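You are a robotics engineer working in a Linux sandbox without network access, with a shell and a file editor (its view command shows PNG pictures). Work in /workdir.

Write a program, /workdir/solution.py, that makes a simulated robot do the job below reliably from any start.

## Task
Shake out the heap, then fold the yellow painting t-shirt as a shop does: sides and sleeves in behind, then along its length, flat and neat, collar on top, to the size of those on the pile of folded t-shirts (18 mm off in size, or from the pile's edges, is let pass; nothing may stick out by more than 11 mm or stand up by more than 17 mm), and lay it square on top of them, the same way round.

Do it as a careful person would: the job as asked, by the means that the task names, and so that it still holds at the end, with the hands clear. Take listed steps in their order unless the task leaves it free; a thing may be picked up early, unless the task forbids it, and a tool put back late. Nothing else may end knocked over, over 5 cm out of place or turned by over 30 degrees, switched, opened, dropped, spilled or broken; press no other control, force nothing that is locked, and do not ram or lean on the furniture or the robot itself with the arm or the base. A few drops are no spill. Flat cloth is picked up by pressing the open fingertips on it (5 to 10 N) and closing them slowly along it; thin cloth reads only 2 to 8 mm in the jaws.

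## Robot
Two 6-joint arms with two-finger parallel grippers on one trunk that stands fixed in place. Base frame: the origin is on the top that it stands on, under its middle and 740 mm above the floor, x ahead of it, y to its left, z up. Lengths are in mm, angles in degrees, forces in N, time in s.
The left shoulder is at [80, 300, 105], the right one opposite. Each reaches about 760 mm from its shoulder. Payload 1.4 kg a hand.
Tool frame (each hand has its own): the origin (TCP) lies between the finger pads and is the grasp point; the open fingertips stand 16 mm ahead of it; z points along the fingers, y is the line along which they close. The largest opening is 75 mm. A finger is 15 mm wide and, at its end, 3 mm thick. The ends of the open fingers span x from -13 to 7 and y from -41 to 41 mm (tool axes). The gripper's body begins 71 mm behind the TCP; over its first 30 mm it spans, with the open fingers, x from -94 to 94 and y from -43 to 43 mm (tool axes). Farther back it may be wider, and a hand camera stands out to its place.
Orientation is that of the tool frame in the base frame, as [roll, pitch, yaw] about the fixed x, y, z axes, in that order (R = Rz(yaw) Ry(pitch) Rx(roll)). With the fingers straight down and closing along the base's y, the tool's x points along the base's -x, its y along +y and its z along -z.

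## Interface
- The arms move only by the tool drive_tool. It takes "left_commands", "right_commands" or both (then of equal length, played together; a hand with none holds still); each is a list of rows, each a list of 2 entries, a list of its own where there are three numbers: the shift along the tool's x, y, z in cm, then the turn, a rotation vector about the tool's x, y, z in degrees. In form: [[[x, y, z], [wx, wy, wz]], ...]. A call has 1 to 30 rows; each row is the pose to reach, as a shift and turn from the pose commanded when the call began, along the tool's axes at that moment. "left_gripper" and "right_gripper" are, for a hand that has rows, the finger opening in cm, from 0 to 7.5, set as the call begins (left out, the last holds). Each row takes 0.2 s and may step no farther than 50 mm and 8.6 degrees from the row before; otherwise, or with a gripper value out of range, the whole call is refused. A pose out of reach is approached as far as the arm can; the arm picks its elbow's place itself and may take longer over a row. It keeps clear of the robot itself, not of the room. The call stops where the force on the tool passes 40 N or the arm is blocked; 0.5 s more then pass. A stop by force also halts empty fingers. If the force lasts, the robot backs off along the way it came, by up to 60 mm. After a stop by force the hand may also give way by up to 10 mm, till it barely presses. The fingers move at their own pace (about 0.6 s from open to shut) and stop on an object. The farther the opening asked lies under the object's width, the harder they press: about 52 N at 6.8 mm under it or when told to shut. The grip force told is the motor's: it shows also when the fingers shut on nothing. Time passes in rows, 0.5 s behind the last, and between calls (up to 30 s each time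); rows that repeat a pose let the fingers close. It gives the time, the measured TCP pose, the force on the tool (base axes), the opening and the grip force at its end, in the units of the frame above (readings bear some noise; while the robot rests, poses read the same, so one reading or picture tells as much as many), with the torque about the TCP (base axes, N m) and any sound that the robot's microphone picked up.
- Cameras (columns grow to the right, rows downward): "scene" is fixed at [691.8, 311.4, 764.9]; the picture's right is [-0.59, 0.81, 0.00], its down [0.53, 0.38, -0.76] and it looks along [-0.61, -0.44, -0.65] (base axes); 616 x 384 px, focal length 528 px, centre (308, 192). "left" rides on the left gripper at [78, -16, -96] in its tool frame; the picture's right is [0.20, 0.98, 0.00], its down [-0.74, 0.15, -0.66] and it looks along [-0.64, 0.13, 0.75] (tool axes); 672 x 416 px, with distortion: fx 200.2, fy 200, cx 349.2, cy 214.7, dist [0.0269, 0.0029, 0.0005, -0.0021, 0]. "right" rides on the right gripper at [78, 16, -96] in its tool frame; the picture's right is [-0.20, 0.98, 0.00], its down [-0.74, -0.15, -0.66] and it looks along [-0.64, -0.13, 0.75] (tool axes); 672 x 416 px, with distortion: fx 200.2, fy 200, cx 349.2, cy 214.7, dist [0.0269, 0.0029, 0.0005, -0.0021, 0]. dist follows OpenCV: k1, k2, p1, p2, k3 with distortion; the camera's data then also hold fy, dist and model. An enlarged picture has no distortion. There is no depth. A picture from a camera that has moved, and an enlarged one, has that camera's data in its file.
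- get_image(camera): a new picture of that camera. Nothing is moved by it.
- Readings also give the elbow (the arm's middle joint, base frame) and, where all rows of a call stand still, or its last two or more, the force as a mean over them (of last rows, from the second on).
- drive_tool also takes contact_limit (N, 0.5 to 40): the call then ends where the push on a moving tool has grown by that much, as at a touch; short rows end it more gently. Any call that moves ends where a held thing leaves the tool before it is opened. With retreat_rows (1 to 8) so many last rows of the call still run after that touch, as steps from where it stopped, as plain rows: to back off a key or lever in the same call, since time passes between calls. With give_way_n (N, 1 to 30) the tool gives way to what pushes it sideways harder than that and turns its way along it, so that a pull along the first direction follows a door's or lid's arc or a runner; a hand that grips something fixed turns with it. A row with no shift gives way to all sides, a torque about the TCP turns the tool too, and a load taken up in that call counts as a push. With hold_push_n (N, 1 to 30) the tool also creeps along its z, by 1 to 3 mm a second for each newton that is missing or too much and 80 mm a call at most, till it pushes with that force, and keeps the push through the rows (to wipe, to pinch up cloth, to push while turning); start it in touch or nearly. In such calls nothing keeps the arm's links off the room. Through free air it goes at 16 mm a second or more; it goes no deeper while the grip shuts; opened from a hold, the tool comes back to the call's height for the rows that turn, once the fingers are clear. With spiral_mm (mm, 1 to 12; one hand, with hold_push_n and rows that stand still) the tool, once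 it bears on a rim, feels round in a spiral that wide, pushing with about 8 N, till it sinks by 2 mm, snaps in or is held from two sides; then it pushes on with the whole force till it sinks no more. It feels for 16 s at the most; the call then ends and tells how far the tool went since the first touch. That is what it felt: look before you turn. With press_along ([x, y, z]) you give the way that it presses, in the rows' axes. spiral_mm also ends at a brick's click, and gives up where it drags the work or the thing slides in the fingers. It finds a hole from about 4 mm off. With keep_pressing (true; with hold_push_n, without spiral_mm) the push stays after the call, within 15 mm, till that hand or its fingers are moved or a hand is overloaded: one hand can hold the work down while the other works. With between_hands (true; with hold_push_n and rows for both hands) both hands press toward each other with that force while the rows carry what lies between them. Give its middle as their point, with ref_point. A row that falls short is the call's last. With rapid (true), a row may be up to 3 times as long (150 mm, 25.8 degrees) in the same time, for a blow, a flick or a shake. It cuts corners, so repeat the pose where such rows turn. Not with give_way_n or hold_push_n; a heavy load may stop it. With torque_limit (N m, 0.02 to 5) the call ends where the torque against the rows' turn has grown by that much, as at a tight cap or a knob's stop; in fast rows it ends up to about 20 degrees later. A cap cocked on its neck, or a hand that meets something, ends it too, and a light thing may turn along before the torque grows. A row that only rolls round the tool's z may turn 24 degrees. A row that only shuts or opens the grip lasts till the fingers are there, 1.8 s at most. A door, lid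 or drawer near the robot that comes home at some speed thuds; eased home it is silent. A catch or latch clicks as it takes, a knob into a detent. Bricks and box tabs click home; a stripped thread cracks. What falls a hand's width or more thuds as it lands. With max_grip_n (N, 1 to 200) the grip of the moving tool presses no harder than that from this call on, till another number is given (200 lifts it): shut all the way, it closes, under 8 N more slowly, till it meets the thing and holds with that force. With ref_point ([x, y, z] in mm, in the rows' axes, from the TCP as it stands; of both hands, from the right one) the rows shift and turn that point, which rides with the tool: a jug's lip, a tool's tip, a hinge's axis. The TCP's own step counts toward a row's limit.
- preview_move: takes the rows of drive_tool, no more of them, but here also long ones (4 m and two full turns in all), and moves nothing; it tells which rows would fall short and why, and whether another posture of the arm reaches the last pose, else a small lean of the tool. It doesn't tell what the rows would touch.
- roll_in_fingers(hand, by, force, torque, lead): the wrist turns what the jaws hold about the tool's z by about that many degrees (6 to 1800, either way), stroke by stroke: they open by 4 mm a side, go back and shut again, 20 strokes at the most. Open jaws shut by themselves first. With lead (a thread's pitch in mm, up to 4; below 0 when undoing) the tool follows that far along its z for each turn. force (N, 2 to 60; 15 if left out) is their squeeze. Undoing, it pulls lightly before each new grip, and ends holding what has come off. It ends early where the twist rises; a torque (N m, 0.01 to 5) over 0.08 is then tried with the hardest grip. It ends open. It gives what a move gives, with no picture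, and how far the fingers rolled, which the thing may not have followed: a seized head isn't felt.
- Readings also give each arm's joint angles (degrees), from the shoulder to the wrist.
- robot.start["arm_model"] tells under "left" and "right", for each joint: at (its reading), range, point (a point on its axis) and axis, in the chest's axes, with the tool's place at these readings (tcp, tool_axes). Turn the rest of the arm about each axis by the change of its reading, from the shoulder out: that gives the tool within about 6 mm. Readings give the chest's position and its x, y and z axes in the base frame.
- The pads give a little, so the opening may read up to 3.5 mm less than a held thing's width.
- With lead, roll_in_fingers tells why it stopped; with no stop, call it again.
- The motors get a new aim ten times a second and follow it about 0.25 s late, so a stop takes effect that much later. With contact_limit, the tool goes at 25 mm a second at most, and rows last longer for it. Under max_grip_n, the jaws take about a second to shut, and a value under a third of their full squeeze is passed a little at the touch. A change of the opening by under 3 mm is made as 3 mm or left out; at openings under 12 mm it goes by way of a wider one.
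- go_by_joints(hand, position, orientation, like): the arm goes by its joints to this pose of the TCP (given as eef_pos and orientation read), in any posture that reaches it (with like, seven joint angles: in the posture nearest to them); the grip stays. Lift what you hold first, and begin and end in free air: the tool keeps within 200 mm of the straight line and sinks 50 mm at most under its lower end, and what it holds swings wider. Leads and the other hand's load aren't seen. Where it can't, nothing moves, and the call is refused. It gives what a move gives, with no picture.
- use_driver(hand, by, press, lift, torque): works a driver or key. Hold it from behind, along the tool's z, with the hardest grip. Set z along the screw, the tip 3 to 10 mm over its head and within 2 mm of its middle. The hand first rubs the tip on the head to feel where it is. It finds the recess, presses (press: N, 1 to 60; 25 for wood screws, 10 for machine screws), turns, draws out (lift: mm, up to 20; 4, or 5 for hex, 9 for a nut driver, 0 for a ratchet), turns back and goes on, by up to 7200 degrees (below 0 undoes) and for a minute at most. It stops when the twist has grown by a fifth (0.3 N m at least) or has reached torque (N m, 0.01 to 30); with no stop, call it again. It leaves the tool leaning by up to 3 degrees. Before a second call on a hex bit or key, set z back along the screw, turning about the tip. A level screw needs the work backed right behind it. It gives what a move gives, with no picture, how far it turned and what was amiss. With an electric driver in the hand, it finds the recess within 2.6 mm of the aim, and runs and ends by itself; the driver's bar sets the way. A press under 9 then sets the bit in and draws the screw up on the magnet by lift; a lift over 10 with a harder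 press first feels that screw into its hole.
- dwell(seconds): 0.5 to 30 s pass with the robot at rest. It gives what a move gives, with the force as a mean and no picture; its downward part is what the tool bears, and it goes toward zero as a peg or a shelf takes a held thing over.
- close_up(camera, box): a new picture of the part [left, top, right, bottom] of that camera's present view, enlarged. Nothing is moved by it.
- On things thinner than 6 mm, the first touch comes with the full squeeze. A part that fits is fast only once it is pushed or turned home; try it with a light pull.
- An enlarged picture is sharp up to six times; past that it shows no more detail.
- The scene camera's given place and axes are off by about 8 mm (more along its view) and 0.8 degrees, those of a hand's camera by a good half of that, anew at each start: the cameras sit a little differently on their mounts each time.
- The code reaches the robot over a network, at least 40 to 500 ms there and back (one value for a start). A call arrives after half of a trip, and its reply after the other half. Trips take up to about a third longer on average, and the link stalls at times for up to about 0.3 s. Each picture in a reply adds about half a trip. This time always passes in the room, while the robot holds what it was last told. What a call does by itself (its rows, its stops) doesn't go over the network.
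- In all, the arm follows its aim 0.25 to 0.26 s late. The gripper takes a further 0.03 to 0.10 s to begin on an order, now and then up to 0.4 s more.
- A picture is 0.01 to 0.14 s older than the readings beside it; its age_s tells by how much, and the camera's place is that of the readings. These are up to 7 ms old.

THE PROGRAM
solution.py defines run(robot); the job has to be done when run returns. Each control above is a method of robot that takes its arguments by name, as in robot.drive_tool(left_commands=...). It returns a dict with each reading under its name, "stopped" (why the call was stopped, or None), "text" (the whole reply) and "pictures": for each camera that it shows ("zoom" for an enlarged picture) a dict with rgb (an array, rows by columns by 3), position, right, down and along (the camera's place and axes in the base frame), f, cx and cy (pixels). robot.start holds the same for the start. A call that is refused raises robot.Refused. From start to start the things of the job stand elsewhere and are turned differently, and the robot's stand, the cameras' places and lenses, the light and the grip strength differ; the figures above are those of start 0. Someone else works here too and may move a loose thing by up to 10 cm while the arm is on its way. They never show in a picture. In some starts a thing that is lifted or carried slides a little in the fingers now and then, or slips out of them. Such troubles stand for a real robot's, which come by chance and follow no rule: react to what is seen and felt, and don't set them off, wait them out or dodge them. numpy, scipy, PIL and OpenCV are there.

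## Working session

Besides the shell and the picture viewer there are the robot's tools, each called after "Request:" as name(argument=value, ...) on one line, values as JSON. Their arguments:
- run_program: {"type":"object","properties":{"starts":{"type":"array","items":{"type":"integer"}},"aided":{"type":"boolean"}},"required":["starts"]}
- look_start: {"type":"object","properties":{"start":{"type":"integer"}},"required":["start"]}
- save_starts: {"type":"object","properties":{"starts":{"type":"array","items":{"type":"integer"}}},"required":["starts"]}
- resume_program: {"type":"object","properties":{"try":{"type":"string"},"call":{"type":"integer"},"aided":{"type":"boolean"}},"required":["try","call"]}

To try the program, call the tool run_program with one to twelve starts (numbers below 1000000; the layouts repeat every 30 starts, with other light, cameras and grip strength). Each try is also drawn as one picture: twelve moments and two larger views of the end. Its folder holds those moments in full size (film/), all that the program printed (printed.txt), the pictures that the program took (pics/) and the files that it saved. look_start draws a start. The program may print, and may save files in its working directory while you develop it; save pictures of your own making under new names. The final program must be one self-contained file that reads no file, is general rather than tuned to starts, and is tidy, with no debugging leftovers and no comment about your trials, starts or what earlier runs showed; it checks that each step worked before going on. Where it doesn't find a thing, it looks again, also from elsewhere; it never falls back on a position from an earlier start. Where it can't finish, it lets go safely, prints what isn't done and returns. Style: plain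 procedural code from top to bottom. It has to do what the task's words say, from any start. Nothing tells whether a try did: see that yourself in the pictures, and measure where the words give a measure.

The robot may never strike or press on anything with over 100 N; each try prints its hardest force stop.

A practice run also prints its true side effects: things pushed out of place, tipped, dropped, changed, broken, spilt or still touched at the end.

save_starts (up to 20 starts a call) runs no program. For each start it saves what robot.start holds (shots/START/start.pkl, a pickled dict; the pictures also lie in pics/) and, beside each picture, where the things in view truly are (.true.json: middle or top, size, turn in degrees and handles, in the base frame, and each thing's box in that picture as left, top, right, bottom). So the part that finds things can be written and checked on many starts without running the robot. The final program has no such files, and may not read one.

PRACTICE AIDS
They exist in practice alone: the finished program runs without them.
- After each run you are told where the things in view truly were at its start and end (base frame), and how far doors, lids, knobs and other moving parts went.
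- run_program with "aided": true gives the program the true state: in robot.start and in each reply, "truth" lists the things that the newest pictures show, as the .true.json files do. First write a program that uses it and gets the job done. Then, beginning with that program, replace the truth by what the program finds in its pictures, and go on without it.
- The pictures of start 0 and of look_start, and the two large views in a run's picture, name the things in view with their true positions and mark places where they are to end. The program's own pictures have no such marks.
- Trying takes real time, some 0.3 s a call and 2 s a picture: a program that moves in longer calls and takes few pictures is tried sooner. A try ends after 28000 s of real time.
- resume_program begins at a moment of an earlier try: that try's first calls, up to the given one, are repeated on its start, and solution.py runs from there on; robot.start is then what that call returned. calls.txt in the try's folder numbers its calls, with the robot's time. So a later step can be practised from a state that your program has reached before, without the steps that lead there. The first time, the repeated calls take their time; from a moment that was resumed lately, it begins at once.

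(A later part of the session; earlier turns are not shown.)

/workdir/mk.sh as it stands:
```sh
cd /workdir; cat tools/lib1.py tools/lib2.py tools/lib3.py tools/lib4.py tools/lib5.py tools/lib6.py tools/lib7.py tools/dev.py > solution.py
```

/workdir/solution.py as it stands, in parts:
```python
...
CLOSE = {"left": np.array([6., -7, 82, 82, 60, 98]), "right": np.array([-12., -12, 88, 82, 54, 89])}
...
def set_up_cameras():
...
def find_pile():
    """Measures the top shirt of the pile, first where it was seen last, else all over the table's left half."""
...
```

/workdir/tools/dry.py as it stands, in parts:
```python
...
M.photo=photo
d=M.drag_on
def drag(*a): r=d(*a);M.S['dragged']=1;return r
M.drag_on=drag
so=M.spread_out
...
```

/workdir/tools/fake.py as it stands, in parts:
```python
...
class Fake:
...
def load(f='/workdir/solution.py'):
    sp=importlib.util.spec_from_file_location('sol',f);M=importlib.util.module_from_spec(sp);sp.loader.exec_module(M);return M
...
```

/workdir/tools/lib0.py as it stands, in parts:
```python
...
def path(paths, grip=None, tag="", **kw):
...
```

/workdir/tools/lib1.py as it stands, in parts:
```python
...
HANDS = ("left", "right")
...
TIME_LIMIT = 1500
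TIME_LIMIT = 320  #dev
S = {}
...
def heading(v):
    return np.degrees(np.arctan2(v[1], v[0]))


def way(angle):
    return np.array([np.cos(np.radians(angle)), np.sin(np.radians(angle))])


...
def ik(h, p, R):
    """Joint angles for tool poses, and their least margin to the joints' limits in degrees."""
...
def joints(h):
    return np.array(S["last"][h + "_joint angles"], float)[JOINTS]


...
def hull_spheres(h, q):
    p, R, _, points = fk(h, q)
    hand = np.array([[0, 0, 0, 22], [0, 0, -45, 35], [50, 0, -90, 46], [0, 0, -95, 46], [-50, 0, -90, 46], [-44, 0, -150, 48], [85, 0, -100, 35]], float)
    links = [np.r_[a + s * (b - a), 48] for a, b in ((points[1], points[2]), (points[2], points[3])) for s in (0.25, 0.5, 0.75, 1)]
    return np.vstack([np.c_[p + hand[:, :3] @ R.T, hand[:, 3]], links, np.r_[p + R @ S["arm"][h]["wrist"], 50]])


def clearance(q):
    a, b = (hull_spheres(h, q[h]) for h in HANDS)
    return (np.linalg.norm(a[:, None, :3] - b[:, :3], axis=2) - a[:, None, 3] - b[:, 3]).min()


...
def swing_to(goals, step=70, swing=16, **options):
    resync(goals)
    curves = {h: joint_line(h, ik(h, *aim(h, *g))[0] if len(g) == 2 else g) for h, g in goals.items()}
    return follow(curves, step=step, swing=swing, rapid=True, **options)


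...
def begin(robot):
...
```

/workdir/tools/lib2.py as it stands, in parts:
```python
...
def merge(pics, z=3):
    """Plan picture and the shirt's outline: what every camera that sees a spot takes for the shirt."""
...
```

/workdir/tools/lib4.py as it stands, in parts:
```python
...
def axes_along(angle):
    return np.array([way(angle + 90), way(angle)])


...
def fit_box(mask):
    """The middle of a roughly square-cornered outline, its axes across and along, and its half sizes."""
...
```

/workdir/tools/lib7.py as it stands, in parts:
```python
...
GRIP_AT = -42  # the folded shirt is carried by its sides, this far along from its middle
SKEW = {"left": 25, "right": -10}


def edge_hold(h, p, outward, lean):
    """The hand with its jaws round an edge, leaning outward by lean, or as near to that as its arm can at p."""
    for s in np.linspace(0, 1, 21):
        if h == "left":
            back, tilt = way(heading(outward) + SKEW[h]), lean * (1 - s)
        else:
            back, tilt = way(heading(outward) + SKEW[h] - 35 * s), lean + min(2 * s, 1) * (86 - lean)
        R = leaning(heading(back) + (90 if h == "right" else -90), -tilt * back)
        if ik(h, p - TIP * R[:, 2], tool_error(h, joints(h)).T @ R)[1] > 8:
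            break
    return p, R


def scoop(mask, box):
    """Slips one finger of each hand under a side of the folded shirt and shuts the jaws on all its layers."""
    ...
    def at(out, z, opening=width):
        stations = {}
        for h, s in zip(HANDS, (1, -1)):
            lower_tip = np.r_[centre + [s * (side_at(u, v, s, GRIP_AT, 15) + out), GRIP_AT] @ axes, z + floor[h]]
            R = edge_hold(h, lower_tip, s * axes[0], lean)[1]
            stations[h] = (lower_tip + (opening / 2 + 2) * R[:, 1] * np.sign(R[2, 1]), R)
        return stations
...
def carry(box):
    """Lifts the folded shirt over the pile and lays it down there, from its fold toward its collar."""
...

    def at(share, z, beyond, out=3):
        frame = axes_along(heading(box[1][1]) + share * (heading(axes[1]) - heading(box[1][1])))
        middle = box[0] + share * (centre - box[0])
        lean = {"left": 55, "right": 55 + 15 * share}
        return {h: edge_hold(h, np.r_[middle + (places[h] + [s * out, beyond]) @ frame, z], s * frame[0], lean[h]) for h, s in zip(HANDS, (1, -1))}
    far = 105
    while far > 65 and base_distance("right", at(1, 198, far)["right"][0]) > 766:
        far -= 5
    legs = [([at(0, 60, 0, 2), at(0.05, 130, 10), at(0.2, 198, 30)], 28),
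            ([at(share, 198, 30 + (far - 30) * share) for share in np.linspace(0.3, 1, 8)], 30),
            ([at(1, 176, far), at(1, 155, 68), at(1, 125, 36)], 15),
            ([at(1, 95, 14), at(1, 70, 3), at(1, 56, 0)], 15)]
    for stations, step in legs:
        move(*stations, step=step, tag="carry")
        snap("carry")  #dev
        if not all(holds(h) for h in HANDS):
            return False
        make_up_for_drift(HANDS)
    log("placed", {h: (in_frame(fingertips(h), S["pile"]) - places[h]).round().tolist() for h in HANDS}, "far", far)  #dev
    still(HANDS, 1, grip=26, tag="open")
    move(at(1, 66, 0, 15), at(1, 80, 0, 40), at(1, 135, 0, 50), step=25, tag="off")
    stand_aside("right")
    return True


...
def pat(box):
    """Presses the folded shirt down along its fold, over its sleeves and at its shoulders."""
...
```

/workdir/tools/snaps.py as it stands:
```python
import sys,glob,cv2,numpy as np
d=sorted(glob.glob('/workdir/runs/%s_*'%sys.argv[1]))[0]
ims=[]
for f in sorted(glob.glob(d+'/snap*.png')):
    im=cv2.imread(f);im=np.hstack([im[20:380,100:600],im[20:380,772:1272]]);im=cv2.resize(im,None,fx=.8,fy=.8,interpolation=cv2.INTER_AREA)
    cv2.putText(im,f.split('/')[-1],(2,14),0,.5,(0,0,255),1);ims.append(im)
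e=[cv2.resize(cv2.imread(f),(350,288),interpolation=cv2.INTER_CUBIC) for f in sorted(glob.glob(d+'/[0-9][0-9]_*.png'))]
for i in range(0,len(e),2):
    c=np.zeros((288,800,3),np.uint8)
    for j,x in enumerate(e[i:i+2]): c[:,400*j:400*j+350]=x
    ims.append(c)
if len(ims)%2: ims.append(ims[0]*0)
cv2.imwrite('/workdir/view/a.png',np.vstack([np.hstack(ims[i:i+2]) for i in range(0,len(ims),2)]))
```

```bash
cd /workdir; d=$(ls -d runs/029*); cut -c1-220 $d/log.txt | grep -v "^pat"; python tools/snaps.py 029; grep -n -E " 26[01]\.[0-9] s" runs/025_start48/calls.txt
```

```text
over t=358.6/2 | l [314 102  98] e[0 3 0]/1 tilt54 F[1 0 0] o41.6 g0 | r [ 313 -124   96] e[-2  1  2]/1 tilt55 F[2 0 1] o42.0 g0 c181 
feel t=360.1/4 | l [311 102  26] e[ 3  2 -3]/1 tilt55 F[-1 -1  4] o41.6 g0 | r [ 313 -121   29] e[-2 -1 -6]/1 tilt57 F[-2 -8 10] o41.6 g0 c180 
floor {'left': np.float64(-1.3269083955532501), 'right': np.float64(1.1979769591779785)}
scoop t=361.9/11 | l [313  63  32] e[ 0  1 -2]/0 tilt54 F[-3  1  1] o41.6 g0 | r [313 -83  31] e[-2  1  1]/0 tilt55 F[-1 -1  0] o42.0 g0 c102 
shut t=363.7/26 | l [310  68  21] e[-1  4 -6]/1 tilt55 F[ 3 -1  0] o5.2 g51 | r [313 -87  23] e[-3 -4 -5]/1 tilt57 F[3 1 1] o7.0 g44 c111 
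carry {'left': [65.0, -39.0], 'right': [-64.0, -38.0]} size [200. 230.]
carry t=366.0/42 | l [330 148 208] e[ 1 -1 -1]/0 tilt54 F[ 0 -2 -2] o5.2 g51 | r [346 -12 205] e[-2 -1  1]/0 tilt58 F[-6 -1 -3] o6.6 g42 c117 
carry t=370.7/81 | l [374 458 212] e[-1  4  1]/2 tilt16 F[-1 -3 -2] o4.9 g49 | r [415 318 193] e[1 1 6]/1 tilt86 F[-2 -1 -1] o6.3 g48 c97 
carry t=373.7/114 | l [301 452 135] e[ 1 -1  0]/1 tilt48 F[ 0 -4  0] o4.5 g49 | r [357 299 127] e[-2  0  3]/1 tilt71 F[2 5 1] o6.3 g47 c120 
carry t=375.6/133 | l [267 441  67] e[ 0  1 -2]/1 tilt54 F[0 0 2] o4.5 g48 | r [321 290  66] e[-1 -2 -4]/2 tilt73 F[2 3 2] o6.3 g48 c117 
placed {'left': [3.0, -1.0], 'right': [-1.0, 2.0]} far 105
open t=377.2/149 | l [268 443  66] e[ 0 -1 -1]/1 tilt54 F[ 0 -3  0] o25.5 g0 | r [322 291  70] e[-1 -1 -8]/2 tilt73 F[-1 -1  0] o26.2 g0 c117 
off t=379.6/159 | l [263 480 150] e[ 0 -3  1]/1 tilt2 F[-2 -2 -3] o25.5 g0 | r [334 242 134] e[0 1 6]/1 tilt70 F[-4 -5 -1] o26.2 g0 c172 
aside t=382.7/161 | r [ 381 -449  325] e[ 1 -1  1]/1 tilt45 F[2 0 2] o74.9 g0 c533 
pile t=384.7/163 | l [308 337 316] e[-3 -3  1]/0 tilt42 F[2 0 2] o74.9 g0 c473 
pile t=386.6/165 | l [411 556 284] e[ 0 -7  0]/0 tilt34 F[-2 -4 -4] o74.9 g0 c548 
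ONPILE laid [[8, -6], [8, -2], [-7, 4], [0, 0]] size [200 222] off [-2 -1] 2.2 out [4. 5.]
   T [[267, 325, 52], [261, 361, 56], [290, 444, 59], [327, 330, 53]] [234, 340, 44] 0.26 82.0
   TC [[-100, 108], [103, 104], [95, -98], [-96, -101]] red [334.0, 373.0, 31.0] 16.0 top 82.0
over t=388.7/169 | l [432 352 142] e[ 1 -2  0]/1 tilt6 F[2 1 1] o41.6 g0 c521 
   T [[267, 325, 52], [261, 361, 56], [290, 445, 59], [327, 329, 53]] [234, 340, 44] 0.26 80.0
   T [[267, 325, 52], [261, 361, 56], [290, 445, 59], [327, 329, 53]] [234, 340, 44] 0.26 80.0
   T [[267, 325, 52], [261, 361, 56], [290, 446, 59], [327, 330, 53]] [234, 340, 44] 0.26 80.0
   T [[267, 325, 52], [262, 360, 55], [289, 447, 60], [327, 330, 53]] [233, 341, 44] 0.26 80.0
   T [[267, 325, 52], [262, 360, 55], [289, 446, 60], [327, 329, 53]] [232, 341, 44] 0.26 80.0
   T [[267, 325, 52], [262, 360, 55], [289, 446, 60], [327, 329, 53]] [232, 340, 44] 0.26 77.0
   T [[267, 325, 52], [262, 360, 55], [289, 446, 60], [326, 329, 52]] [232, 341, 44] 0.26 77.0
   T [[267, 325, 52], [261, 360, 54], [289, 446, 60], [326, 329, 52]] [231, 341, 44] 0.26 76.0
   T [[267, 325, 52], [261, 360, 54], [290, 447, 54], [326, 329, 52]] [231, 341, 44] 0.27 76.0
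   T [[267, 325, 52], [261, 357, 55], [289, 447, 54], [326, 329, 52]] [226, 339, 43] 0.27 76.0
   T [[267, 325, 51], [260, 357, 54], [289, 447, 54], [326, 329, 52]] [223, 339, 43] 0.28 76.0
pile t=418.9/282 | l [307 338 318] e[-1 -4 -1]/0 tilt42 F[ 0  0 -3] o74.5 g0 c473 
pile t=420.8/284 | l [411 551 282] e[ 0 -2  2]/0 tilt34 F[-1 -2 -2] o74.5 g0 c547 
ONPILE patted [[6, -2], [9, 0], [0, 10], [-1, 9]] size [202 232] off [ 0 -3] -0.4 out [4. 5.]
   T [[267, 325, 51], [260, 357, 54], [289, 447, 54], [326, 329, 52]] [223, 339, 43] 0.28 76.0
   TC [[-101, 114], [101, 106], [100, -106], [-96, -105]] red [334.0, 373.0, 31.0] 16.0 top 76.0
RESULT 0.6044093611933418
pile t=422.8/286 | l [305 337 317] e[ 0 -2 -1]/1 tilt42 F[1 0 2] o74.5 g0 c472 
pile t=424.7/289 | l [412 552 286] e[-1 -3 -1]/0 tilt34 F[-1 -2 -2] o74.5 g0 c548 
ONPILE patted [[6, -2], [9, 0], [0, 12], [-1, 9]] size [201 232] off [-1 -4] -0.3 out [4. 6.]
   T [[267, 325, 51], [260, 357, 54], [289, 447, 54], [326, 329, 52]] [223, 339, 43] 0.28 76.0
   TC [[-101, 114], [101, 106], [100, -106], [-96, -105]] red [334.0, 373.0, 31.0] 16.0 top 76.0
over t=428.4/292 | l [283 299 136] e[-1 -3  0]/1 tilt1 F[0 0 0] o35.3 g0 c494 
press t=429.8/298 | l [282 296  65] e[ 0  0 -5]/0 tilt2 F[-1 -3 18] o35.3 g0 c491 
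shut t=431.5/311 | l [287 298  65] e[-5 -2 -5]/2 tilt3 F[ 2 -2 16] o2.1 g44 c491 
up t=433.5/323 | l [271 296 310] e[1 0 3]/1 tilt37 F[ 0  1 -4] o2.1 g44 c476 
up t=437.1/338 | l [ 315 -172  505] e[-1 -4  2]/1 tilt94 F[-2  3 -6] o2.1 g44 c154 
shake t=439.2/346 | l [ 316 -172  508] e[-3 -4 -1]/1 tilt94 F[-1  4 -5] o2.1 g44 c155 
lay t=443.0/360 | l [321 160  26] e[-1  0  0]/1 tilt1 F[ 2 -3 -1] o2.1 g44 c429 
open t=444.0/364 | l [321 160  26] e[-1  0  0]/1 tilt1 F[0 0 1] o36.0 g0 c429 
off t=444.9/368 | l [321 161  95] e[-1 -1  1]/1 tilt1 F[-2  0 -2] o36.0 g0 c427 
look t=447.3/370 | l [338 163 428] e[-3 -3 -1]/0 tilt56 F[-1 -1 -1] o74.9 g0 | r [ 348 -163  395] e[1 1 0]/1 tilt50 F[ 2 -1  2] o74.9 g0 c258 
REG [0. 0.] [[], []]
VIEW 4 one area 0.30 t 447.3
   T [[319, -131, 2], [263, -197, 4], [315, -53, 1], [359, -21, 9]] [274, 76, 4] 0.31 72.0
131:131 261.0 s drive_tool
132:132 261.4 s get_image
```

View /workdir/view/a.png

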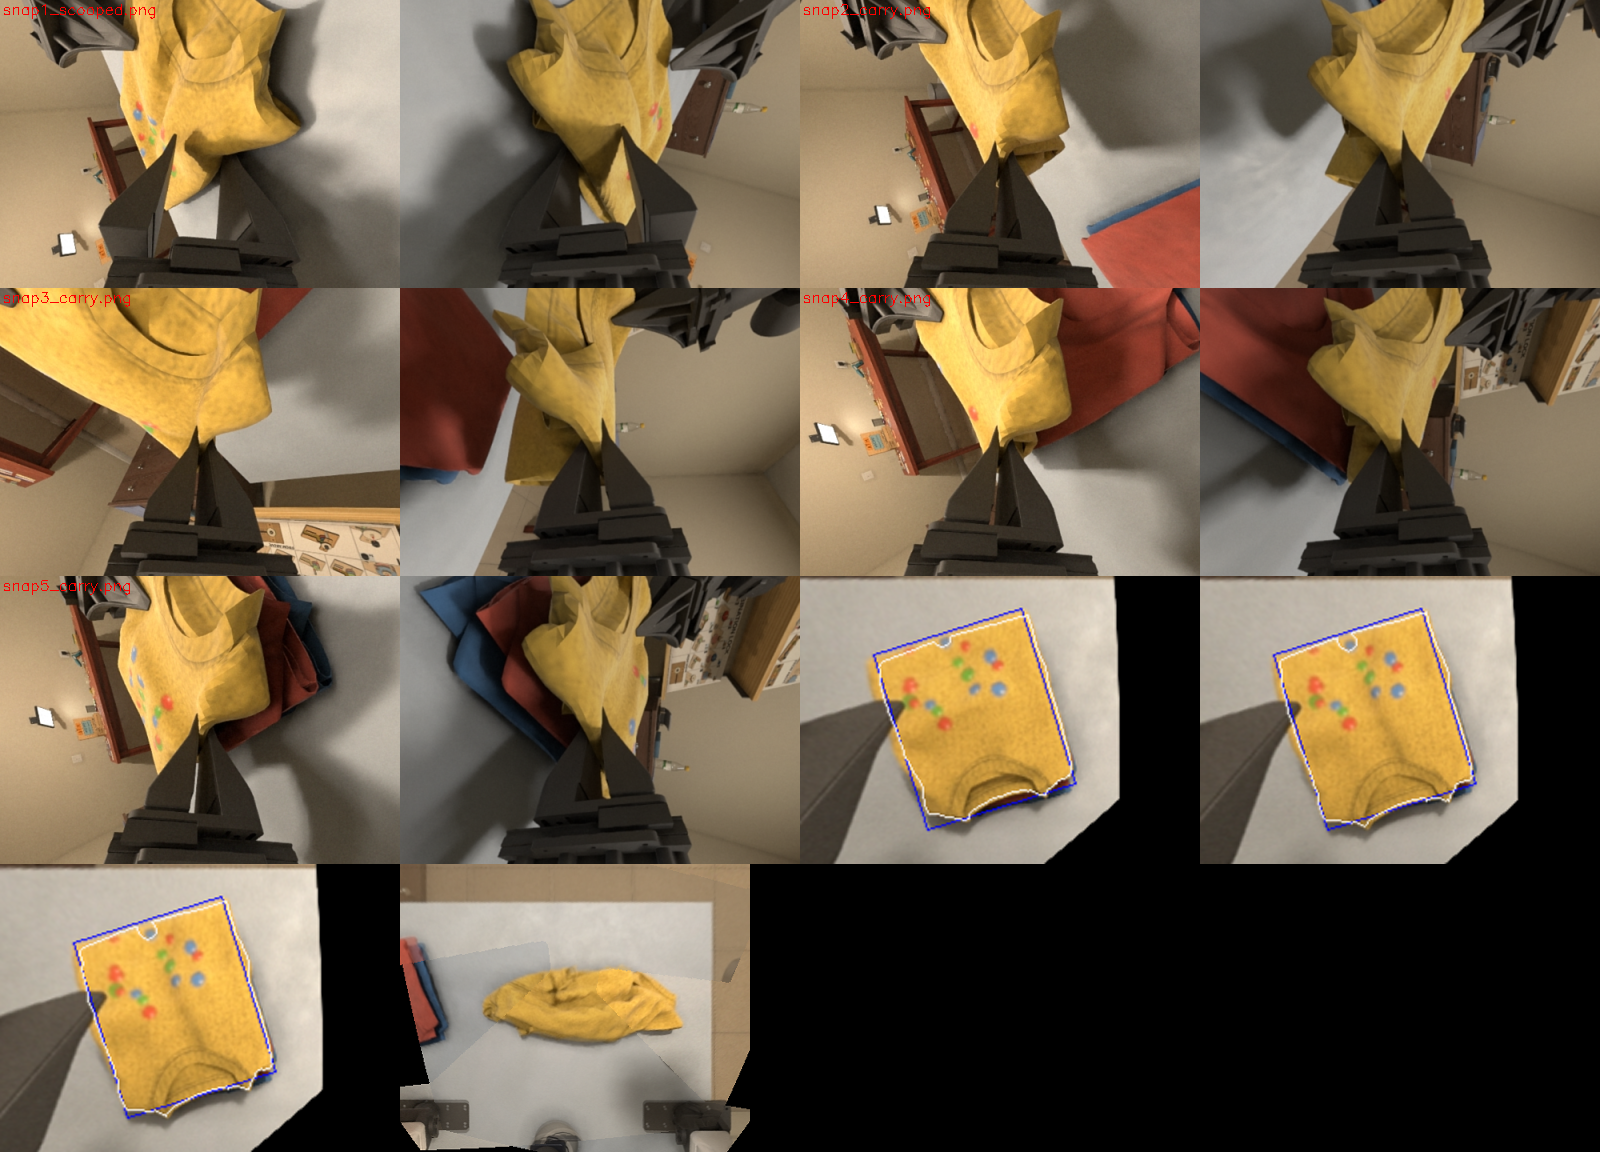

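```bash
cd /workdir; sed -i 's/TIME_LIMIT = 320/TIME_LIMIT = 350/' tools/lib1.py; sed -i 's/d=M.drag_on/d=M.carry/; s/M.drag_on=drag/M.carry=drag/' tools/dry.py; sh mk.sh; for n in 86 87 68 82 75 73; do python tools/dry.py $n 2>&1 | tail -5; grep -E "Trace|Error|RESULT|PACKET|placed|length|REG" /tmp/f_start$n/log.txt | tail -7 | cut -c1-200; done; grep -E "^(carry|off|raise|over|pat)" /tmp/f_start82/log.txt | tail -24 | cut -c1-200
```

```text
86 clock 358.2 [390.0, 431.0] 9.0
PACKET [346 -30] -1 [228 235] [10.  9.] 876.0
placed {'left': [3.0, -0.0], 'right': [-3.0, -0.0]} far 90
RESULT 2.5157381272962027 280.8000000000001
## picture 021_start29/09_st_length
REG [7.2 6.2] [[7.0, 7.0], [10.0, 6.0, 6.0]]
## picture 021_start29/09_st_length
REG [7.2 6.2] [[7.0, 7.0], [10.0, 6.0, 6.0]]
87 clock 399.4 [368.0, 417.0] 17.0
REG [7.2 6.2] [[7.0, 7.0], [10.0, 6.0, 6.0]]
## picture 021_start29/09_st_length
REG [7.2 6.2] [[7.0, 7.0], [10.0, 6.0, 6.0]]
## picture 021_start29/09_st_length
REG [7.2 6.2] [[7.0, 7.0], [10.0, 6.0, 6.0]]
## picture 021_start29/09_st_length
REG [7.2 6.2] [[7.0, 7.0], [10.0, 6.0, 6.0]]
68 clock 360.1999999999997 [331.0, 463.0] 1.0
REG [ 0. 11.] [[], [11.0, 11.0, 11.0]]
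## picture 021_start29/09_st_length
REG [ 0. 11.] [[], [11.0, 11.0, 11.0]]
## picture 021_start29/09_st_length
REG [ 0. 11.] [[], [11.0, 11.0, 11.0]]
## picture 021_start29/09_st_length
REG [ 0. 11.] [[], [11.0, 11.0, 11.0]]
82 clock 363.1999999999996 [334.0, 450.0] -21.0
REG [ 0. 11.] [[], [11.0, 11.0, 11.0]]
## picture 021_start29/09_st_length
REG [ 0. 11.] [[], [11.0, 11.0, 11.0]]
## picture 021_start29/09_st_length
REG [ 0. 11.] [[], [11.0, 11.0, 11.0]]
## picture 021_start29/09_st_length
REG [ 0. 11.] [[], [11.0, 11.0, 11.0]]
75 clock 369.6000000000001 [329.0, 342.0] 27.0
PACKET [346 -30] -1 [228 235] [10.  9.] 876.0
placed {'left': [3.0, 0.0], 'right': [-3.0, 0.0]} far 105
RESULT 2.488984942219293 292.20000000000016
## picture 021_start29/09_st_length
REG [7.2 6.2] [[7.0, 7.0], [10.0, 6.0, 6.0]]
## picture 021_start29/09_st_length
REG [7.2 6.2] [[7.0, 7.0], [10.0, 6.0, 6.0]]
73 clock 383.8000000000002 [368.0, 339.0] -13.0
RESULT 2.4962749325018514 292.2000000000003
## picture 021_start29/09_st_length
REG [7.2 6.2] [[7.0, 7.0], [10.0, 6.0, 6.0]]
## picture 021_start29/09_st_length
REG [7.2 6.2] [[7.0, 7.0], [10.0, 6.0, 6.0]]
## picture 021_start29/09_st_length
REG [7.2 6.2] [[7.0, 7.0], [10.0, 6.0, 6.0]]
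over t=71.0/2 | r [ 388 -116   94] e[0 0 0]/0 tilt3 F[0 1 1] o24.0 g0 c393 
off t=76.2/2 | r [388  -6  96] e[0 0 0]/0 tilt4 F[0 1 1] o24.0 g0 c301 
over t=85.2/3 | r [ 272 -126   94] e[0 0 0]/0 tilt3 F[0 1 1] o24.0 g0 c340 
off t=90.4/3 | r [185 -70  96] e[0 0 0]/0 tilt3 F[0 1 1] o24.0 g0 c256 
over t=96.6/3 | l [525 116  91] e[0 0 0]/0 tilt15 F[-2  0  0] o36.0 g0 | r [ 273 -190   91] e[0 0 0]/0 tilt3 F[0 1 1] o36.0 g0 c247 
off t=113.6/3 | l [500 185  94] e[0 0 0]/0 tilt8 F[-2  0  0] o36.0 g0 | r [ 501 -185   94] e[0 0 0]/0 tilt7 F[0 1 1] o36.0 g0 c234 
over t=120.0/5 | l [419 163  91] e[0 0 0]/0 tilt1 F[-2  0  0] o36.0 g0 | r [ 112 -115   91] e[0 0 0]/0 tilt3 F[0 1 1] o36.0 g0 c259 
off t=137.4/5 | l [501 193  94] e[0 0 0]/0 tilt5 F[-2  0  0] o36.0 g0 | r [ 502 -193   94] e[0 0 0]/0 tilt3 F[0 1 1] o36.0 g0 c210 
over t=144.4/6 | l [419 163  91] e[0 0 0]/0 tilt1 F[-2  0  0] o36.0 g0 | r [ 112 -115   91] e[0 0 0]/0 tilt3 F[0 1 1] o36.0 g0 c259 
off t=161.8/6 | l [501 193  94] e[0 0 0]/0 tilt5 F[-2  0  0] o36.0 g0 | r [ 502 -193   94] e[0 0 0]/0 tilt3 F[0 1 1] o36.0 g0 c210 
over t=168.8/7 | l [419 163  91] e[0 0 0]/0 tilt1 F[-2  0  0] o36.0 g0 | r [ 112 -115   91] e[0 0 0]/0 tilt3 F[0 1 1] o36.0 g0 c259 
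off t=186.2/7 | l [501 193  94] e[0 0 0]/0 tilt5 F[-2  0  0] o36.0 g0 | r [ 502 -193   94] e[0 0 0]/0 tilt3 F[0 1 1] o36.0 g0 c210 
over t=193.6/9 | l [106  50  91] e[0 0 0]/0 tilt1 F[-2  0  0] o36.0 g0 | r [ 222 -136   91] e[0 0 0]/0 tilt3 F[0 1 1] o36.0 g0 c90 
off t=219.6/9 | l [169 181  94] e[0 0 0]/0 tilt0 F[-2  0  0] o36.0 g0 | r [ 169 -211   94] e[0 0 0]/0 tilt3 F[0 1 1] o36.0 g0 c204 
over t=225.8/10 | l [440  73  91] e[0 0 0]/0 tilt6 F[-2  0  0] o36.0 g0 | r [ 443 -139   91] e[0 0 0]/0 tilt3 F[0 1 1] o36.0 g0 c75 
off t=250.8/10 | l [166 177  94] e[0 0 0]/0 tilt0 F[-2  0  0] o36.0 g0 | r [ 166 -207   94] e[0 0 0]/0 tilt3 F[0 1 1] o36.0 g0 c254 
over t=256.0/11 | l [440  73  91] e[0 0 0]/0 tilt6 F[-2  0  0] o36.0 g0 | r [ 443 -139   91] e[0 0 0]/0 tilt3 F[0 1 1] o36.0 g0 c75 
off t=281.0/12 | l [166 177  94] e[0 0 0]/0 tilt0 F[-2  0  0] o36.0 g0 | r [ 166 -207   94] e[0 0 0]/0 tilt3 F[0 1 1] o36.0 g0 c254 
over t=286.2/13 | l [440  73  91] e[0 0 0]/0 tilt6 F[-2  0  0] o36.0 g0 | r [ 443 -139   91] e[0 0 0]/0 tilt3 F[0 1 1] o36.0 g0 c75 
off t=311.2/13 | l [166 177  94] e[0 0 0]/0 tilt0 F[-2  0  0] o36.0 g0 | r [ 166 -207   94] e[0 0 0]/0 tilt3 F[0 1 1] o36.0 g0 c254 
over t=316.4/14 | l [440  73  91] e[0 0 0]/0 tilt6 F[-2  0  0] o36.0 g0 | r [ 443 -139   91] e[0 0 0]/0 tilt3 F[0 1 1] o36.0 g0 c75 
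off t=341.4/14 | l [166 177  94] e[0 0 0]/0 tilt0 F[-2  0  0] o36.0 g0 | r [ 166 -207   94] e[0 0 0]/0 tilt3 F[0 1 1] o36.0 g0 c254 
over t=348.8/16 | r [ 441 -138   91] e[0 0 0]/0 tilt3 F[0 1 1] o46.0 g0 c451 
off t=363.2/16 | r [ 320 -280   96] e[0 0 0]/0 tilt3 F[0 1 1] o36.0 g0 c507 
```

```bash
cd /workdir; cat > /tmp/r2.py <<'E'
import sys,glob,pickle,numpy as np,cv2,os
sys.path.insert(0,'/workdir/tools');import fake
os.makedirs('/tmp/f_start0',exist_ok=True);os.chdir('/tmp/f_start0')
piles=pickle.load(open('/tmp/piles.pkl','rb'))
pics=pickle.load(open(sorted(glob.glob('/workdir/runs/025_start59/*[0-9]_length.pkl'))[-1],'rb'))[0]
for n in range(30):
    M=fake.load();F=fake.Fake(M,0);M.begin(F);M.swing_to(M.CLOSE)
    rng=np.random.default_rng(n)
    for h in M.HANDS: M.S['offsets'][h]=np.radians(rng.normal(0,1,6)*[1,3,3,3,.4,.4])
    c,ang=piles[n];M.S['pile']=(np.array(c)+[3,8],M.axes_along(ang),np.array([100,116.]))
    mask=M.merge(pics,15)[1];box=M.fit_box(mask)
    rec=[];d0=M.drive
    def drive(paths,**k):
        for i in range(len(next(iter(paths.values())))):
            qm={h:M.ik(h,*paths[h][min(i,len(paths[h])-1)]) if h in paths else (M.joints(h),99) for h in M.HANDS}
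            rec.append((qm['left'][1],qm['right'][1],M.clearance({h:qm[h][0] for h in M.HANDS})))
        return d0(paths,**k)
    M.drive=drive
    t=F.r['clock'];M.scoop(mask,box);M.carry(box);t1=F.r['clock'];M.pat(M.S['pile'])
    print(n,np.int32(c),ang,np.min(rec,0).round(1),round(t1-t,1),round(F.r['clock']-t1,1))
E
python /tmp/r2.py
```

```text
0 [357 412] 7.0 [ 5.1 11.9 91.4] 25.2 32.2
1 [322 417] 8.0 [ 5.4 10.1 85.5] 25.8 32.2
2 [346 387] -4.0 [ 5.  10.8 67.6] 25.2 32.2
3 [324 383] -7.0 [ 5.  14.5 43.5] 25.2 32.2
4 [377 358] -9.0 [ 5.  16.7 69.3] 24.6 32.2
5 [380 424] -1.0 [ 5.1  7.2 81.3] 25.8 32.2
6 [323 410] -8.0 [ 5.1 16.1 26.7] 25.6 32.2
7 [367 352] -3.0 [ 5.2 17.8 95.1] 25.0 32.2
8 [331 463] 1.0 [ 5.2  7.9 45.9] 25.8 32.2
9 [368 426] 4.0 [ 5.1 11.  79.4] 26.0 32.2
10 [310 400] 10.0 [ 5.   8.6 90.4] 25.8 32.2
11 [336 338] -2.0 [  5.1  17.1 101.1] 24.6 32.2
12 [330 361] -11.0 [ 5.2 15.8 43.1] 24.6 32.2
13 [368 339] -13.0 [ 5.  17.3 57.9] 24.6 32.2
14 [336 415] 3.0 [ 5.2  8.7 78. ] 25.8 32.2
15 [329 342] 27.0 [  5.2  15.3 102.2] 26.6 32.2
16 [325 445] -16.0 [  5.   16.6 -37. ] 25.6 32.2
17 [357 429] 4.0 [ 5.   9.2 78.8] 25.8 32.2
18 [343 411] -7.0 [ 5.1  7.9 50. ] 25.4 32.2
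19 [339 429] -6.0 [ 5.   7.7 32.5] 25.4 32.2
20 [378 331] -4.0 [  5.   16.  102.2] 24.8 32.2
21 [379 379] -11.0 [ 5.2 12.4 60.9] 25.2 32.2
22 [334 450] -21.0 [  5.1  17.9 -51.6] 25.6 32.2
23 [359 364] 21.0 [  5.4   9.9 102.2] 25.8 32.2
24 [375 373] 0.0 [ 5.1  5.6 89.4] 25.6 32.2
25 [333 325] -16.0 [ 5.1 14.9 66.9] 24.8 32.2
26 [390 431] 9.0 [ 5.   5.2 95.7] 25.4 32.2
27 [368 417] 17.0 [ 5.   8.5 91.9] 26.0 32.2
28 [393 401] 6.0 [ 5.   5.2 84.7] 25.8 32.2
29 [334 375] 16.0 [  5.1   5.7 101.2] 25.6 32.2
```

```bash
cd /workdir; cat > /tmp/r3.py <<'E'
import sys,glob,pickle,numpy as np,cv2,os
sys.path.insert(0,'/workdir/tools');import fake
os.makedirs('/tmp/f_start0',exist_ok=True);os.chdir('/tmp/f_start0')
piles=pickle.load(open('/tmp/piles.pkl','rb'))
pics=pickle.load(open(sorted(glob.glob('/workdir/runs/025_start59/*[0-9]_length.pkl'))[-1],'rb'))[0]
for n in map(int,sys.argv[1:]):
    M=fake.load();F=fake.Fake(M,0);M.begin(F);M.swing_to(M.CLOSE)
    c,ang=piles[n];M.S['pile']=(np.array(c)+[3,8],M.axes_along(ang),np.array([100,116.]))
    mask=M.merge(pics,15)[1];box=M.fit_box(mask)
    d0=M.drive
    def drive(paths,**k):
        for i in range(0,len(next(iter(paths.values()))),2):
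            if len(paths)<2: break
            q={h:M.ik(h,*paths[h][min(i,len(paths[h])-1)])[0] for h in M.HANDS}
            a,b=(M.hull_spheres(h,q[h]) for h in M.HANDS);D=np.linalg.norm(a[:,None,:3]-b[:,:3],axis=2)-a[:,None,3]-b[:,3]
            p,R=paths['left'][i];print(k.get('tag'),np.int32(p),R[:,2].round(2),np.int32(q['left']),np.int32(paths['right'][i][0]),round(D.min()),np.unravel_index(D.argmin(),D.shape)[0],np.unravel_index(D.argmin(),D.shape)[1])
        return d0(paths,**k)
    M.scoop(mask,box);M.drive=drive;M.carry(box)
E
python /tmp/r3.py 22
```

```text
carry [309  72  37] [ 0.34 -0.75 -0.58] [ 19   0 149 -15  54  59] [309 -91  37] 120 0 0
carry [312  80  87] [ 0.33 -0.75 -0.58] [ 18  -8 142   1  52  57] [311 -86  87] 123 0 0
carry [319  97 136] [ 0.32 -0.75 -0.58] [ 13 -12 133  18  49  52] [316 -70 135] 125 0 0
carry [330 132 172] [ 0.3  -0.76 -0.58] [  5 -10 122  35  43  41] [323 -35 171] 125 0 0
carry [342 168 207] [ 0.28 -0.77 -0.57] [ -2  -5 108  53  38  29] [330   0 206] 125 0 0
carry [355 194 207] [ 0.27 -0.77 -0.57] [ -7   0 102  61  36  20] [340  25 206] 125 0 0
carry [367 219 208] [ 0.26 -0.68 -0.69] [-8  4 92 70 44 14] [348  53 206] 123 0 0
carry [369 228 210] [ 0.26 -0.48 -0.84] [-4  5 85 74 60 17] [348  66 205] 120 0 0
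carry [371 238 211] [ 0.26 -0.25 -0.93] [ 1  6 79 78 75 19] [349  79 205] 117 0 0
carry [375 253 213] [ 0.25 -0.04 -0.97] [ 5  8 73 82 89 21] [350  98 205] 105 2 0
carry [385 308 213] [ 0.26  0.01 -0.97] [-3 10 71 82 89 10] [353 155 205] 100 2 0
carry [395 363 213] [ 0.27  0.05 -0.96] [-10  14  67  82  89   0] [356 212 204] 96 2 0
carry [404 418 213] [ 0.28  0.09 -0.96] [-17  18  61  82  90  -9] [359 269 204] 68 9 6
carry [414 472 213] [ 0.3   0.14 -0.94] [-23  23  55  81  90 -18] [361 327 203] 32 9 6
carry [419 499 199] [ 0.27  0.15 -0.95] [-26  27  52  81  90 -22] [363 355 189] 21 9 6
carry [404 505 182] [ 0.21  0.13 -0.97] [-28  27  55  81  90 -24] [347 361 172] 14 8 6
carry [384 514 168] [ 0.15  0.1  -0.98] [-30  27  59  82  90 -26] [326 369 158] -1 8 6
carry [366 522 150] [ 0.1   0.07 -0.99] [-32  27  64  81  90 -28] [307 376 139] -6 8 6
carry [351 529 130] [ 0.04  0.03 -1.  ] [-34  28  67  80  90 -30] [291 383 119] -12 7 6
carry [337 535 108] [-0.   -0.01 -1.  ] [-36  29  71  79  89 -32] [277 388  98] -18 7 6
carry [327 540  84] [ 0.01 -0.1  -0.99] [-39  31  73  78  85 -36] [267 392  74] -10 7 6
open [325 542  71] [ 0.01 -0.14 -0.99] [-41  32  74  77  83 -37] [265 393  61] -3 7 6
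off [331 555  84] [ 0.   -0.08 -1.  ] [-40  33  69  79  86 -37] [259 378  73] -19 7 6
off [339 576 111] [ 0.03  0.03 -1.  ] [-40  33  63  80  90 -36] [250 355 101] -42 7 6
off [340 582 150] [ 0.1   0.1  -0.99] [-41  30  59  82  90 -37] [248 349 140] -46 7 6
```

```bash
cd /workdir; cat > /tmp/e2.py <<'E'
import sys;sys.path.insert(0,'/tmp');from sub import sub
sub('tools/lib7.py',[
('''SKEW = {"left": 25, "right": -10}

''','''

def skew_of(h):
    """How far from square the hand comes at the shirt's side, so that over the pile the arms have room and reach."""
    angle = heading(S["pile"][1][1])
    return np.clip(25 - angle, 10, 35) if h == "left" else np.clip(6 - 1.2 * angle, -15, 30)

'''),
('''            back, tilt = way(heading(outward) + SKEW[h]), lean * (1 - s)
        else:
            back, tilt = way(heading(outward) + SKEW[h] - 35 * s), lean + min(2 * s, 1) * (86 - lean)
''','''            back, tilt = way(heading(outward) + skew_of(h)), lean * (1 - s)
        else:
            back, tilt = way(heading(outward) + skew_of(h) - 40 * s), lean + min(4 * s, 1) * (86 - lean)
'''),
('''    def at(share, z, beyond, out=3):''','''    def at(share, z, beyond, back=0):'''),
('''        return {h: edge_hold(h, np.r_[middle + (places[h] + [s * out, beyond]) @ frame, z], s * frame[0], lean[h]) for h, s in zip(HANDS, (1, -1))}
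''','''        return {h: edge_hold(h, np.r_[middle + (places[h] + [3 * s, beyond]) @ frame + back * way(heading(s * frame[0]) + skew_of(h)), z],
                             s * frame[0], lean[h]) for h, s in zip(HANDS, (1, -1))}
'''),
('at(0, 60, 0, 2)','at(0, 60, 0)'),
('at(1, 66, 0, 15), at(1, 80, 0, 40), at(1, 135, 0, 50)','at(1, 66, 0, 13), at(1, 80, 0, 40), at(1, 135, 0, 55)'),
])
E
python /tmp/e2.py; sh mk.sh; python /tmp/r2.py; python /tmp/r3.py 22 | tail -14
```

```text
0 [357 412] 7.0 [  5.   11.9 102.2] 25.4 32.2
1 [322 417] 8.0 [ 5.2  9.6 97.5] 25.4 32.2
2 [346 387] -4.0 [ 5.   7.9 92.7] 25.6 32.2
3 [324 383] -7.0 [ 5.   8.4 92.1] 25.6 32.2
4 [377 358] -9.0 [ 5.   8.3 98.1] 25.0 32.2
5 [380 424] -1.0 [ 5.1  6.  87.1] 26.0 32.2
6 [323 410] -8.0 [ 5.2  9.3 75.4] 25.8 32.2
7 [367 352] -3.0 [ 5.3 11.1 95.9] 25.4 32.2
8 [331 463] 1.0 [ 5.2  7.2 56. ] 26.0 32.2
9 [368 426] 4.0 [ 5.   9.9 84.5] 25.8 32.2
10 [310 400] 10.0 [ 5.  10.6 95.6] 25.4 32.2
11 [336 338] -2.0 [  5.2   5.9 102.2] 24.8 32.2
12 [330 361] -11.0 [ 5.3  7.2 91. ] 25.2 32.2
13 [368 339] -13.0 [ 5.   7.8 92.4] 25.6 32.2
14 [336 415] 3.0 [ 5.2  5.5 91.1] 25.6 32.2
15 [329 342] 27.0 [  5.1  16.3 102.2] 25.6 32.2
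16 [325 445] -16.0 [ 5.   6.7 34.6] 25.8 32.2
17 [357 429] 4.0 [ 5.   9.8 77.6] 26.0 32.2
18 [343 411] -7.0 [ 5.1  5.2 91.7] 25.6 32.2
19 [339 429] -6.0 [ 5.   5.9 83. ] 25.8 32.2
20 [378 331] -4.0 [  5.1   9.  102.2] 25.6 32.2
21 [379 379] -11.0 [ 5.   7.3 77.6] 25.8 32.2
22 [334 450] -21.0 [ 5.1  6.6 36.4] 26.4 32.2
23 [359 364] 21.0 [  5.1  10.8 102.2] 25.4 32.2
24 [375 373] 0.0 [ 5.1  4.6 93.7] 25.8 32.2
25 [333 325] -16.0 [ 5.   5.2 87.7] 25.6 32.2
26 [390 431] 9.0 [  5.    5.2 102.2] 25.4 32.2
27 [368 417] 17.0 [  5.    9.4 102.2] 25.2 32.2
28 [393 401] 6.0 [ 5.   5.6 90.3] 25.4 32.2
29 [334 375] 16.0 [  5.1   6.4 102.2] 25.2 32.2
carry [395 363 213] [ 0.27  0.05 -0.96] [-11  14  67  82  89   8] [363 210 203] 91 2 0
carry [405 418 213] [ 0.29  0.1  -0.95] [-18  17  62  81  90   0] [365 267 202] 86 2 0
carry [414 472 213] [ 0.3   0.15 -0.94] [-24  23  54  81  90  -9] [366 324 199] 81 2 0
carry [419 499 199] [ 0.28  0.16 -0.95] [-27  28  51  81  90 -13] [366 353 185] 78 8 6
carry [405 505 182] [ 0.22  0.13 -0.97] [-28  28  55  81  90 -15] [352 358 168] 75 8 6
carry [385 514 168] [ 0.17  0.11 -0.98] [-31  27  59  81  90 -17] [331 367 154] 68 8 6
carry [367 522 150] [ 0.1   0.07 -0.99] [-33  28  62  81  90 -19] [312 374 136] 55 7 6
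carry [351 529 130] [ 0.04  0.03 -1.  ] [-35  29  66  81  90 -21] [296 380 116] 45 7 6
carry [338 535 108] [ 0.   -0.02 -1.  ] [-37  30  69  80  89 -23] [282 386  95] 40 7 6
carry [328 541  84] [ 0.03 -0.14 -0.99] [-42  33  71  79  82 -28] [273 389  71] 45 7 6
open [325 542  71] [ 0.04 -0.19 -0.98] [-43  34  72  78  80 -29] [270 390  58] 50 7 6
off [322 553  80] [ 0.03 -0.15 -0.99] [-43  34  70  79  82 -30] [273 379  69] 52 7 6
off [315 581 107] [ 0.02  0.02 -1.  ] [-44  32  67  79  90 -30] [278 349  96] 66 7 6
off [311 591 150] [ 0.08  0.09 -0.99] [-45  28  61  82  90 -31] [280 337 140] 74 7 6
```

```bash
cd /workdir; cat > tools/exp3.py <<'E'


def run(robot):
    global holds, move
    begin(robot)
    set_up_cameras()
    find_pile()
    swing_to(CLOSE, grip=10)
    box = (np.array([350., -20]), axes_along(0), np.array([100., 116]))
    swing_to({h: edge_hold(h, np.r_[308, -20 + 65 * s, 200], np.array([0, s]), 55) for h, s in zip(HANDS, (1, -1))}, hold=1, tag="over")
    holds = lambda h: True
    real, n = move, [0]

    def skip(*a, **k):
        n[0] += 1
        return real(*a, **k) if n[0] > 1 else True
    move = skip
    S["snaps"] = 1
    carry(box)
E
sh mk.sh; cat tools/exp3.py >> solution.py
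```

```text
(no output)
```

Request:
run_program(starts=[22,16,8,26], aided=true)

```text
start 22: the program ran to its end; ended at 38 s after 34 calls; force stops 0; side effects: none; picture: runs/030_start22/film.png
truly, at the start (base frame, mm): yellow painting t-shirt middle [225.0, 79.0, 35.0], its own corners (two of the hem, then the upper outer ends) [[220.0, -2.0, 2.0], [202.0, 74.0, 1.0], [323.0, 96.0, 1.0], [152.0, 18.0, 3.0]], the middle of its top edge [278.0, 170.0, 2.0], 17% lying open; folded red t-shirt middle [334.0, 450.0, 31.0], turned 69.0 degrees; folded blue t-shirt middle [324.0, 448.0, 10.0], turned 67.0 degrees
truly, at the end (base frame, mm): yellow painting t-shirt middle [225.0, 79.0, 35.0], its own corners (two of the hem, then the upper outer ends) [[220.0, -2.0, 2.0], [202.0, 74.0, 1.0], [323.0, 96.0, 1.0], [152.0, 18.0, 3.0]], the middle of its top edge [278.0, 170.0, 2.0], 17% lying open; folded red t-shirt middle [329.0, 441.0, 31.0], turned 72.0 degrees; folded blue t-shirt middle [320.0, 441.0, 10.0], turned 68.0 degrees

start 16: the program ran to its end; ended at 45 s after 34 calls; force stops 0; side effects: none; picture: runs/030_start16/film.png
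truly, at the start (base frame, mm): yellow painting t-shirt middle [245.0, 61.0, 35.0], its own corners (two of the hem, then the upper outer ends) [[250.0, 142.0, 2.0], [268.0, 66.0, 1.0], [147.0, 44.0, 1.0], [318.0, 122.0, 3.0]], the middle of its top edge [192.0, -30.0, 2.0], 17% lying open; folded red t-shirt middle [325.0, 445.0, 31.0], turned 74.0 degrees; folded blue t-shirt middle [316.0, 446.0, 10.0], turned 71.0 degrees
truly, at the end (base frame, mm): yellow painting t-shirt middle [245.0, 61.0, 35.0], its own corners (two of the hem, then the upper outer ends) [[250.0, 142.0, 2.0], [268.0, 66.0, 1.0], [147.0, 44.0, 1.0], [318.0, 122.0, 3.0]], the middle of its top edge [192.0, -30.0, 2.0], 17% lying open; folded red t-shirt middle [324.0, 443.0, 31.0], turned 75.0 degrees; folded blue t-shirt middle [314.0, 444.0, 10.0], turned 72.0 degrees

start 8: the program ran to its end; ended at 38 s after 34 calls; force stops 0; side effects: none; picture: runs/030_start8/film.png
truly, at the start (base frame, mm): yellow painting t-shirt middle [225.0, 79.0, 35.0], its own corners (two of the hem, then the upper outer ends) [[220.0, -2.0, 2.0], [202.0, 74.0, 1.0], [323.0, 96.0, 1.0], [152.0, 18.0, 3.0]], the middle of its top edge [278.0, 170.0, 2.0], 17% lying open; folded red t-shirt middle [331.0, 463.0, 31.0], turned 91.0 degrees; folded blue t-shirt middle [322.0, 458.0, 10.0], turned 89.0 degrees
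truly, at the end (base frame, mm): yellow painting t-shirt middle [225.0, 79.0, 35.0], its own corners (two of the hem, then the upper outer ends) [[220.0, -2.0, 2.0], [202.0, 74.0, 1.0], [323.0, 96.0, 1.0], [152.0, 18.0, 3.0]], the middle of its top edge [278.0, 170.0, 2.0], 17% lying open; folded red t-shirt middle [331.0, 462.0, 31.0], turned 91.0 degrees; folded blue t-shirt middle [322.0, 458.0, 10.0], turned 89.0 degrees

start 26: the program ran to its end; ended at 42 s after 34 calls; force stops 0; side effects: none; picture: runs/030_start26/film.png
truly, at the start (base frame, mm): yellow painting t-shirt middle [245.0, 61.0, 35.0], its own corners (two of the hem, then the upper outer ends) [[250.0, 142.0, 2.0], [268.0, 66.0, 1.0], [147.0, 44.0, 1.0], [318.0, 122.0, 3.0]], the middle of its top edge [192.0, -30.0, 2.0], 17% lying open; folded red t-shirt middle [390.0, 431.0, 31.0], turned 99.0 degrees; folded blue t-shirt middle [378.0, 419.0, 10.0], turned 96.0 degrees
truly, at the end (base frame, mm): yellow painting t-shirt middle [245.0, 61.0, 35.0], its own corners (two of the hem, then the upper outer ends) [[250.0, 142.0, 2.0], [268.0, 66.0, 1.0], [147.0, 44.0, 1.0], [318.0, 122.0, 3.0]], the middle of its top edge [192.0, -30.0, 2.0], 17% lying open; folded red t-shirt middle [386.0, 418.0, 31.0], turned 100.0 degrees; folded blue t-shirt middle [376.0, 410.0, 10.0], turned 97.0 degrees
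```

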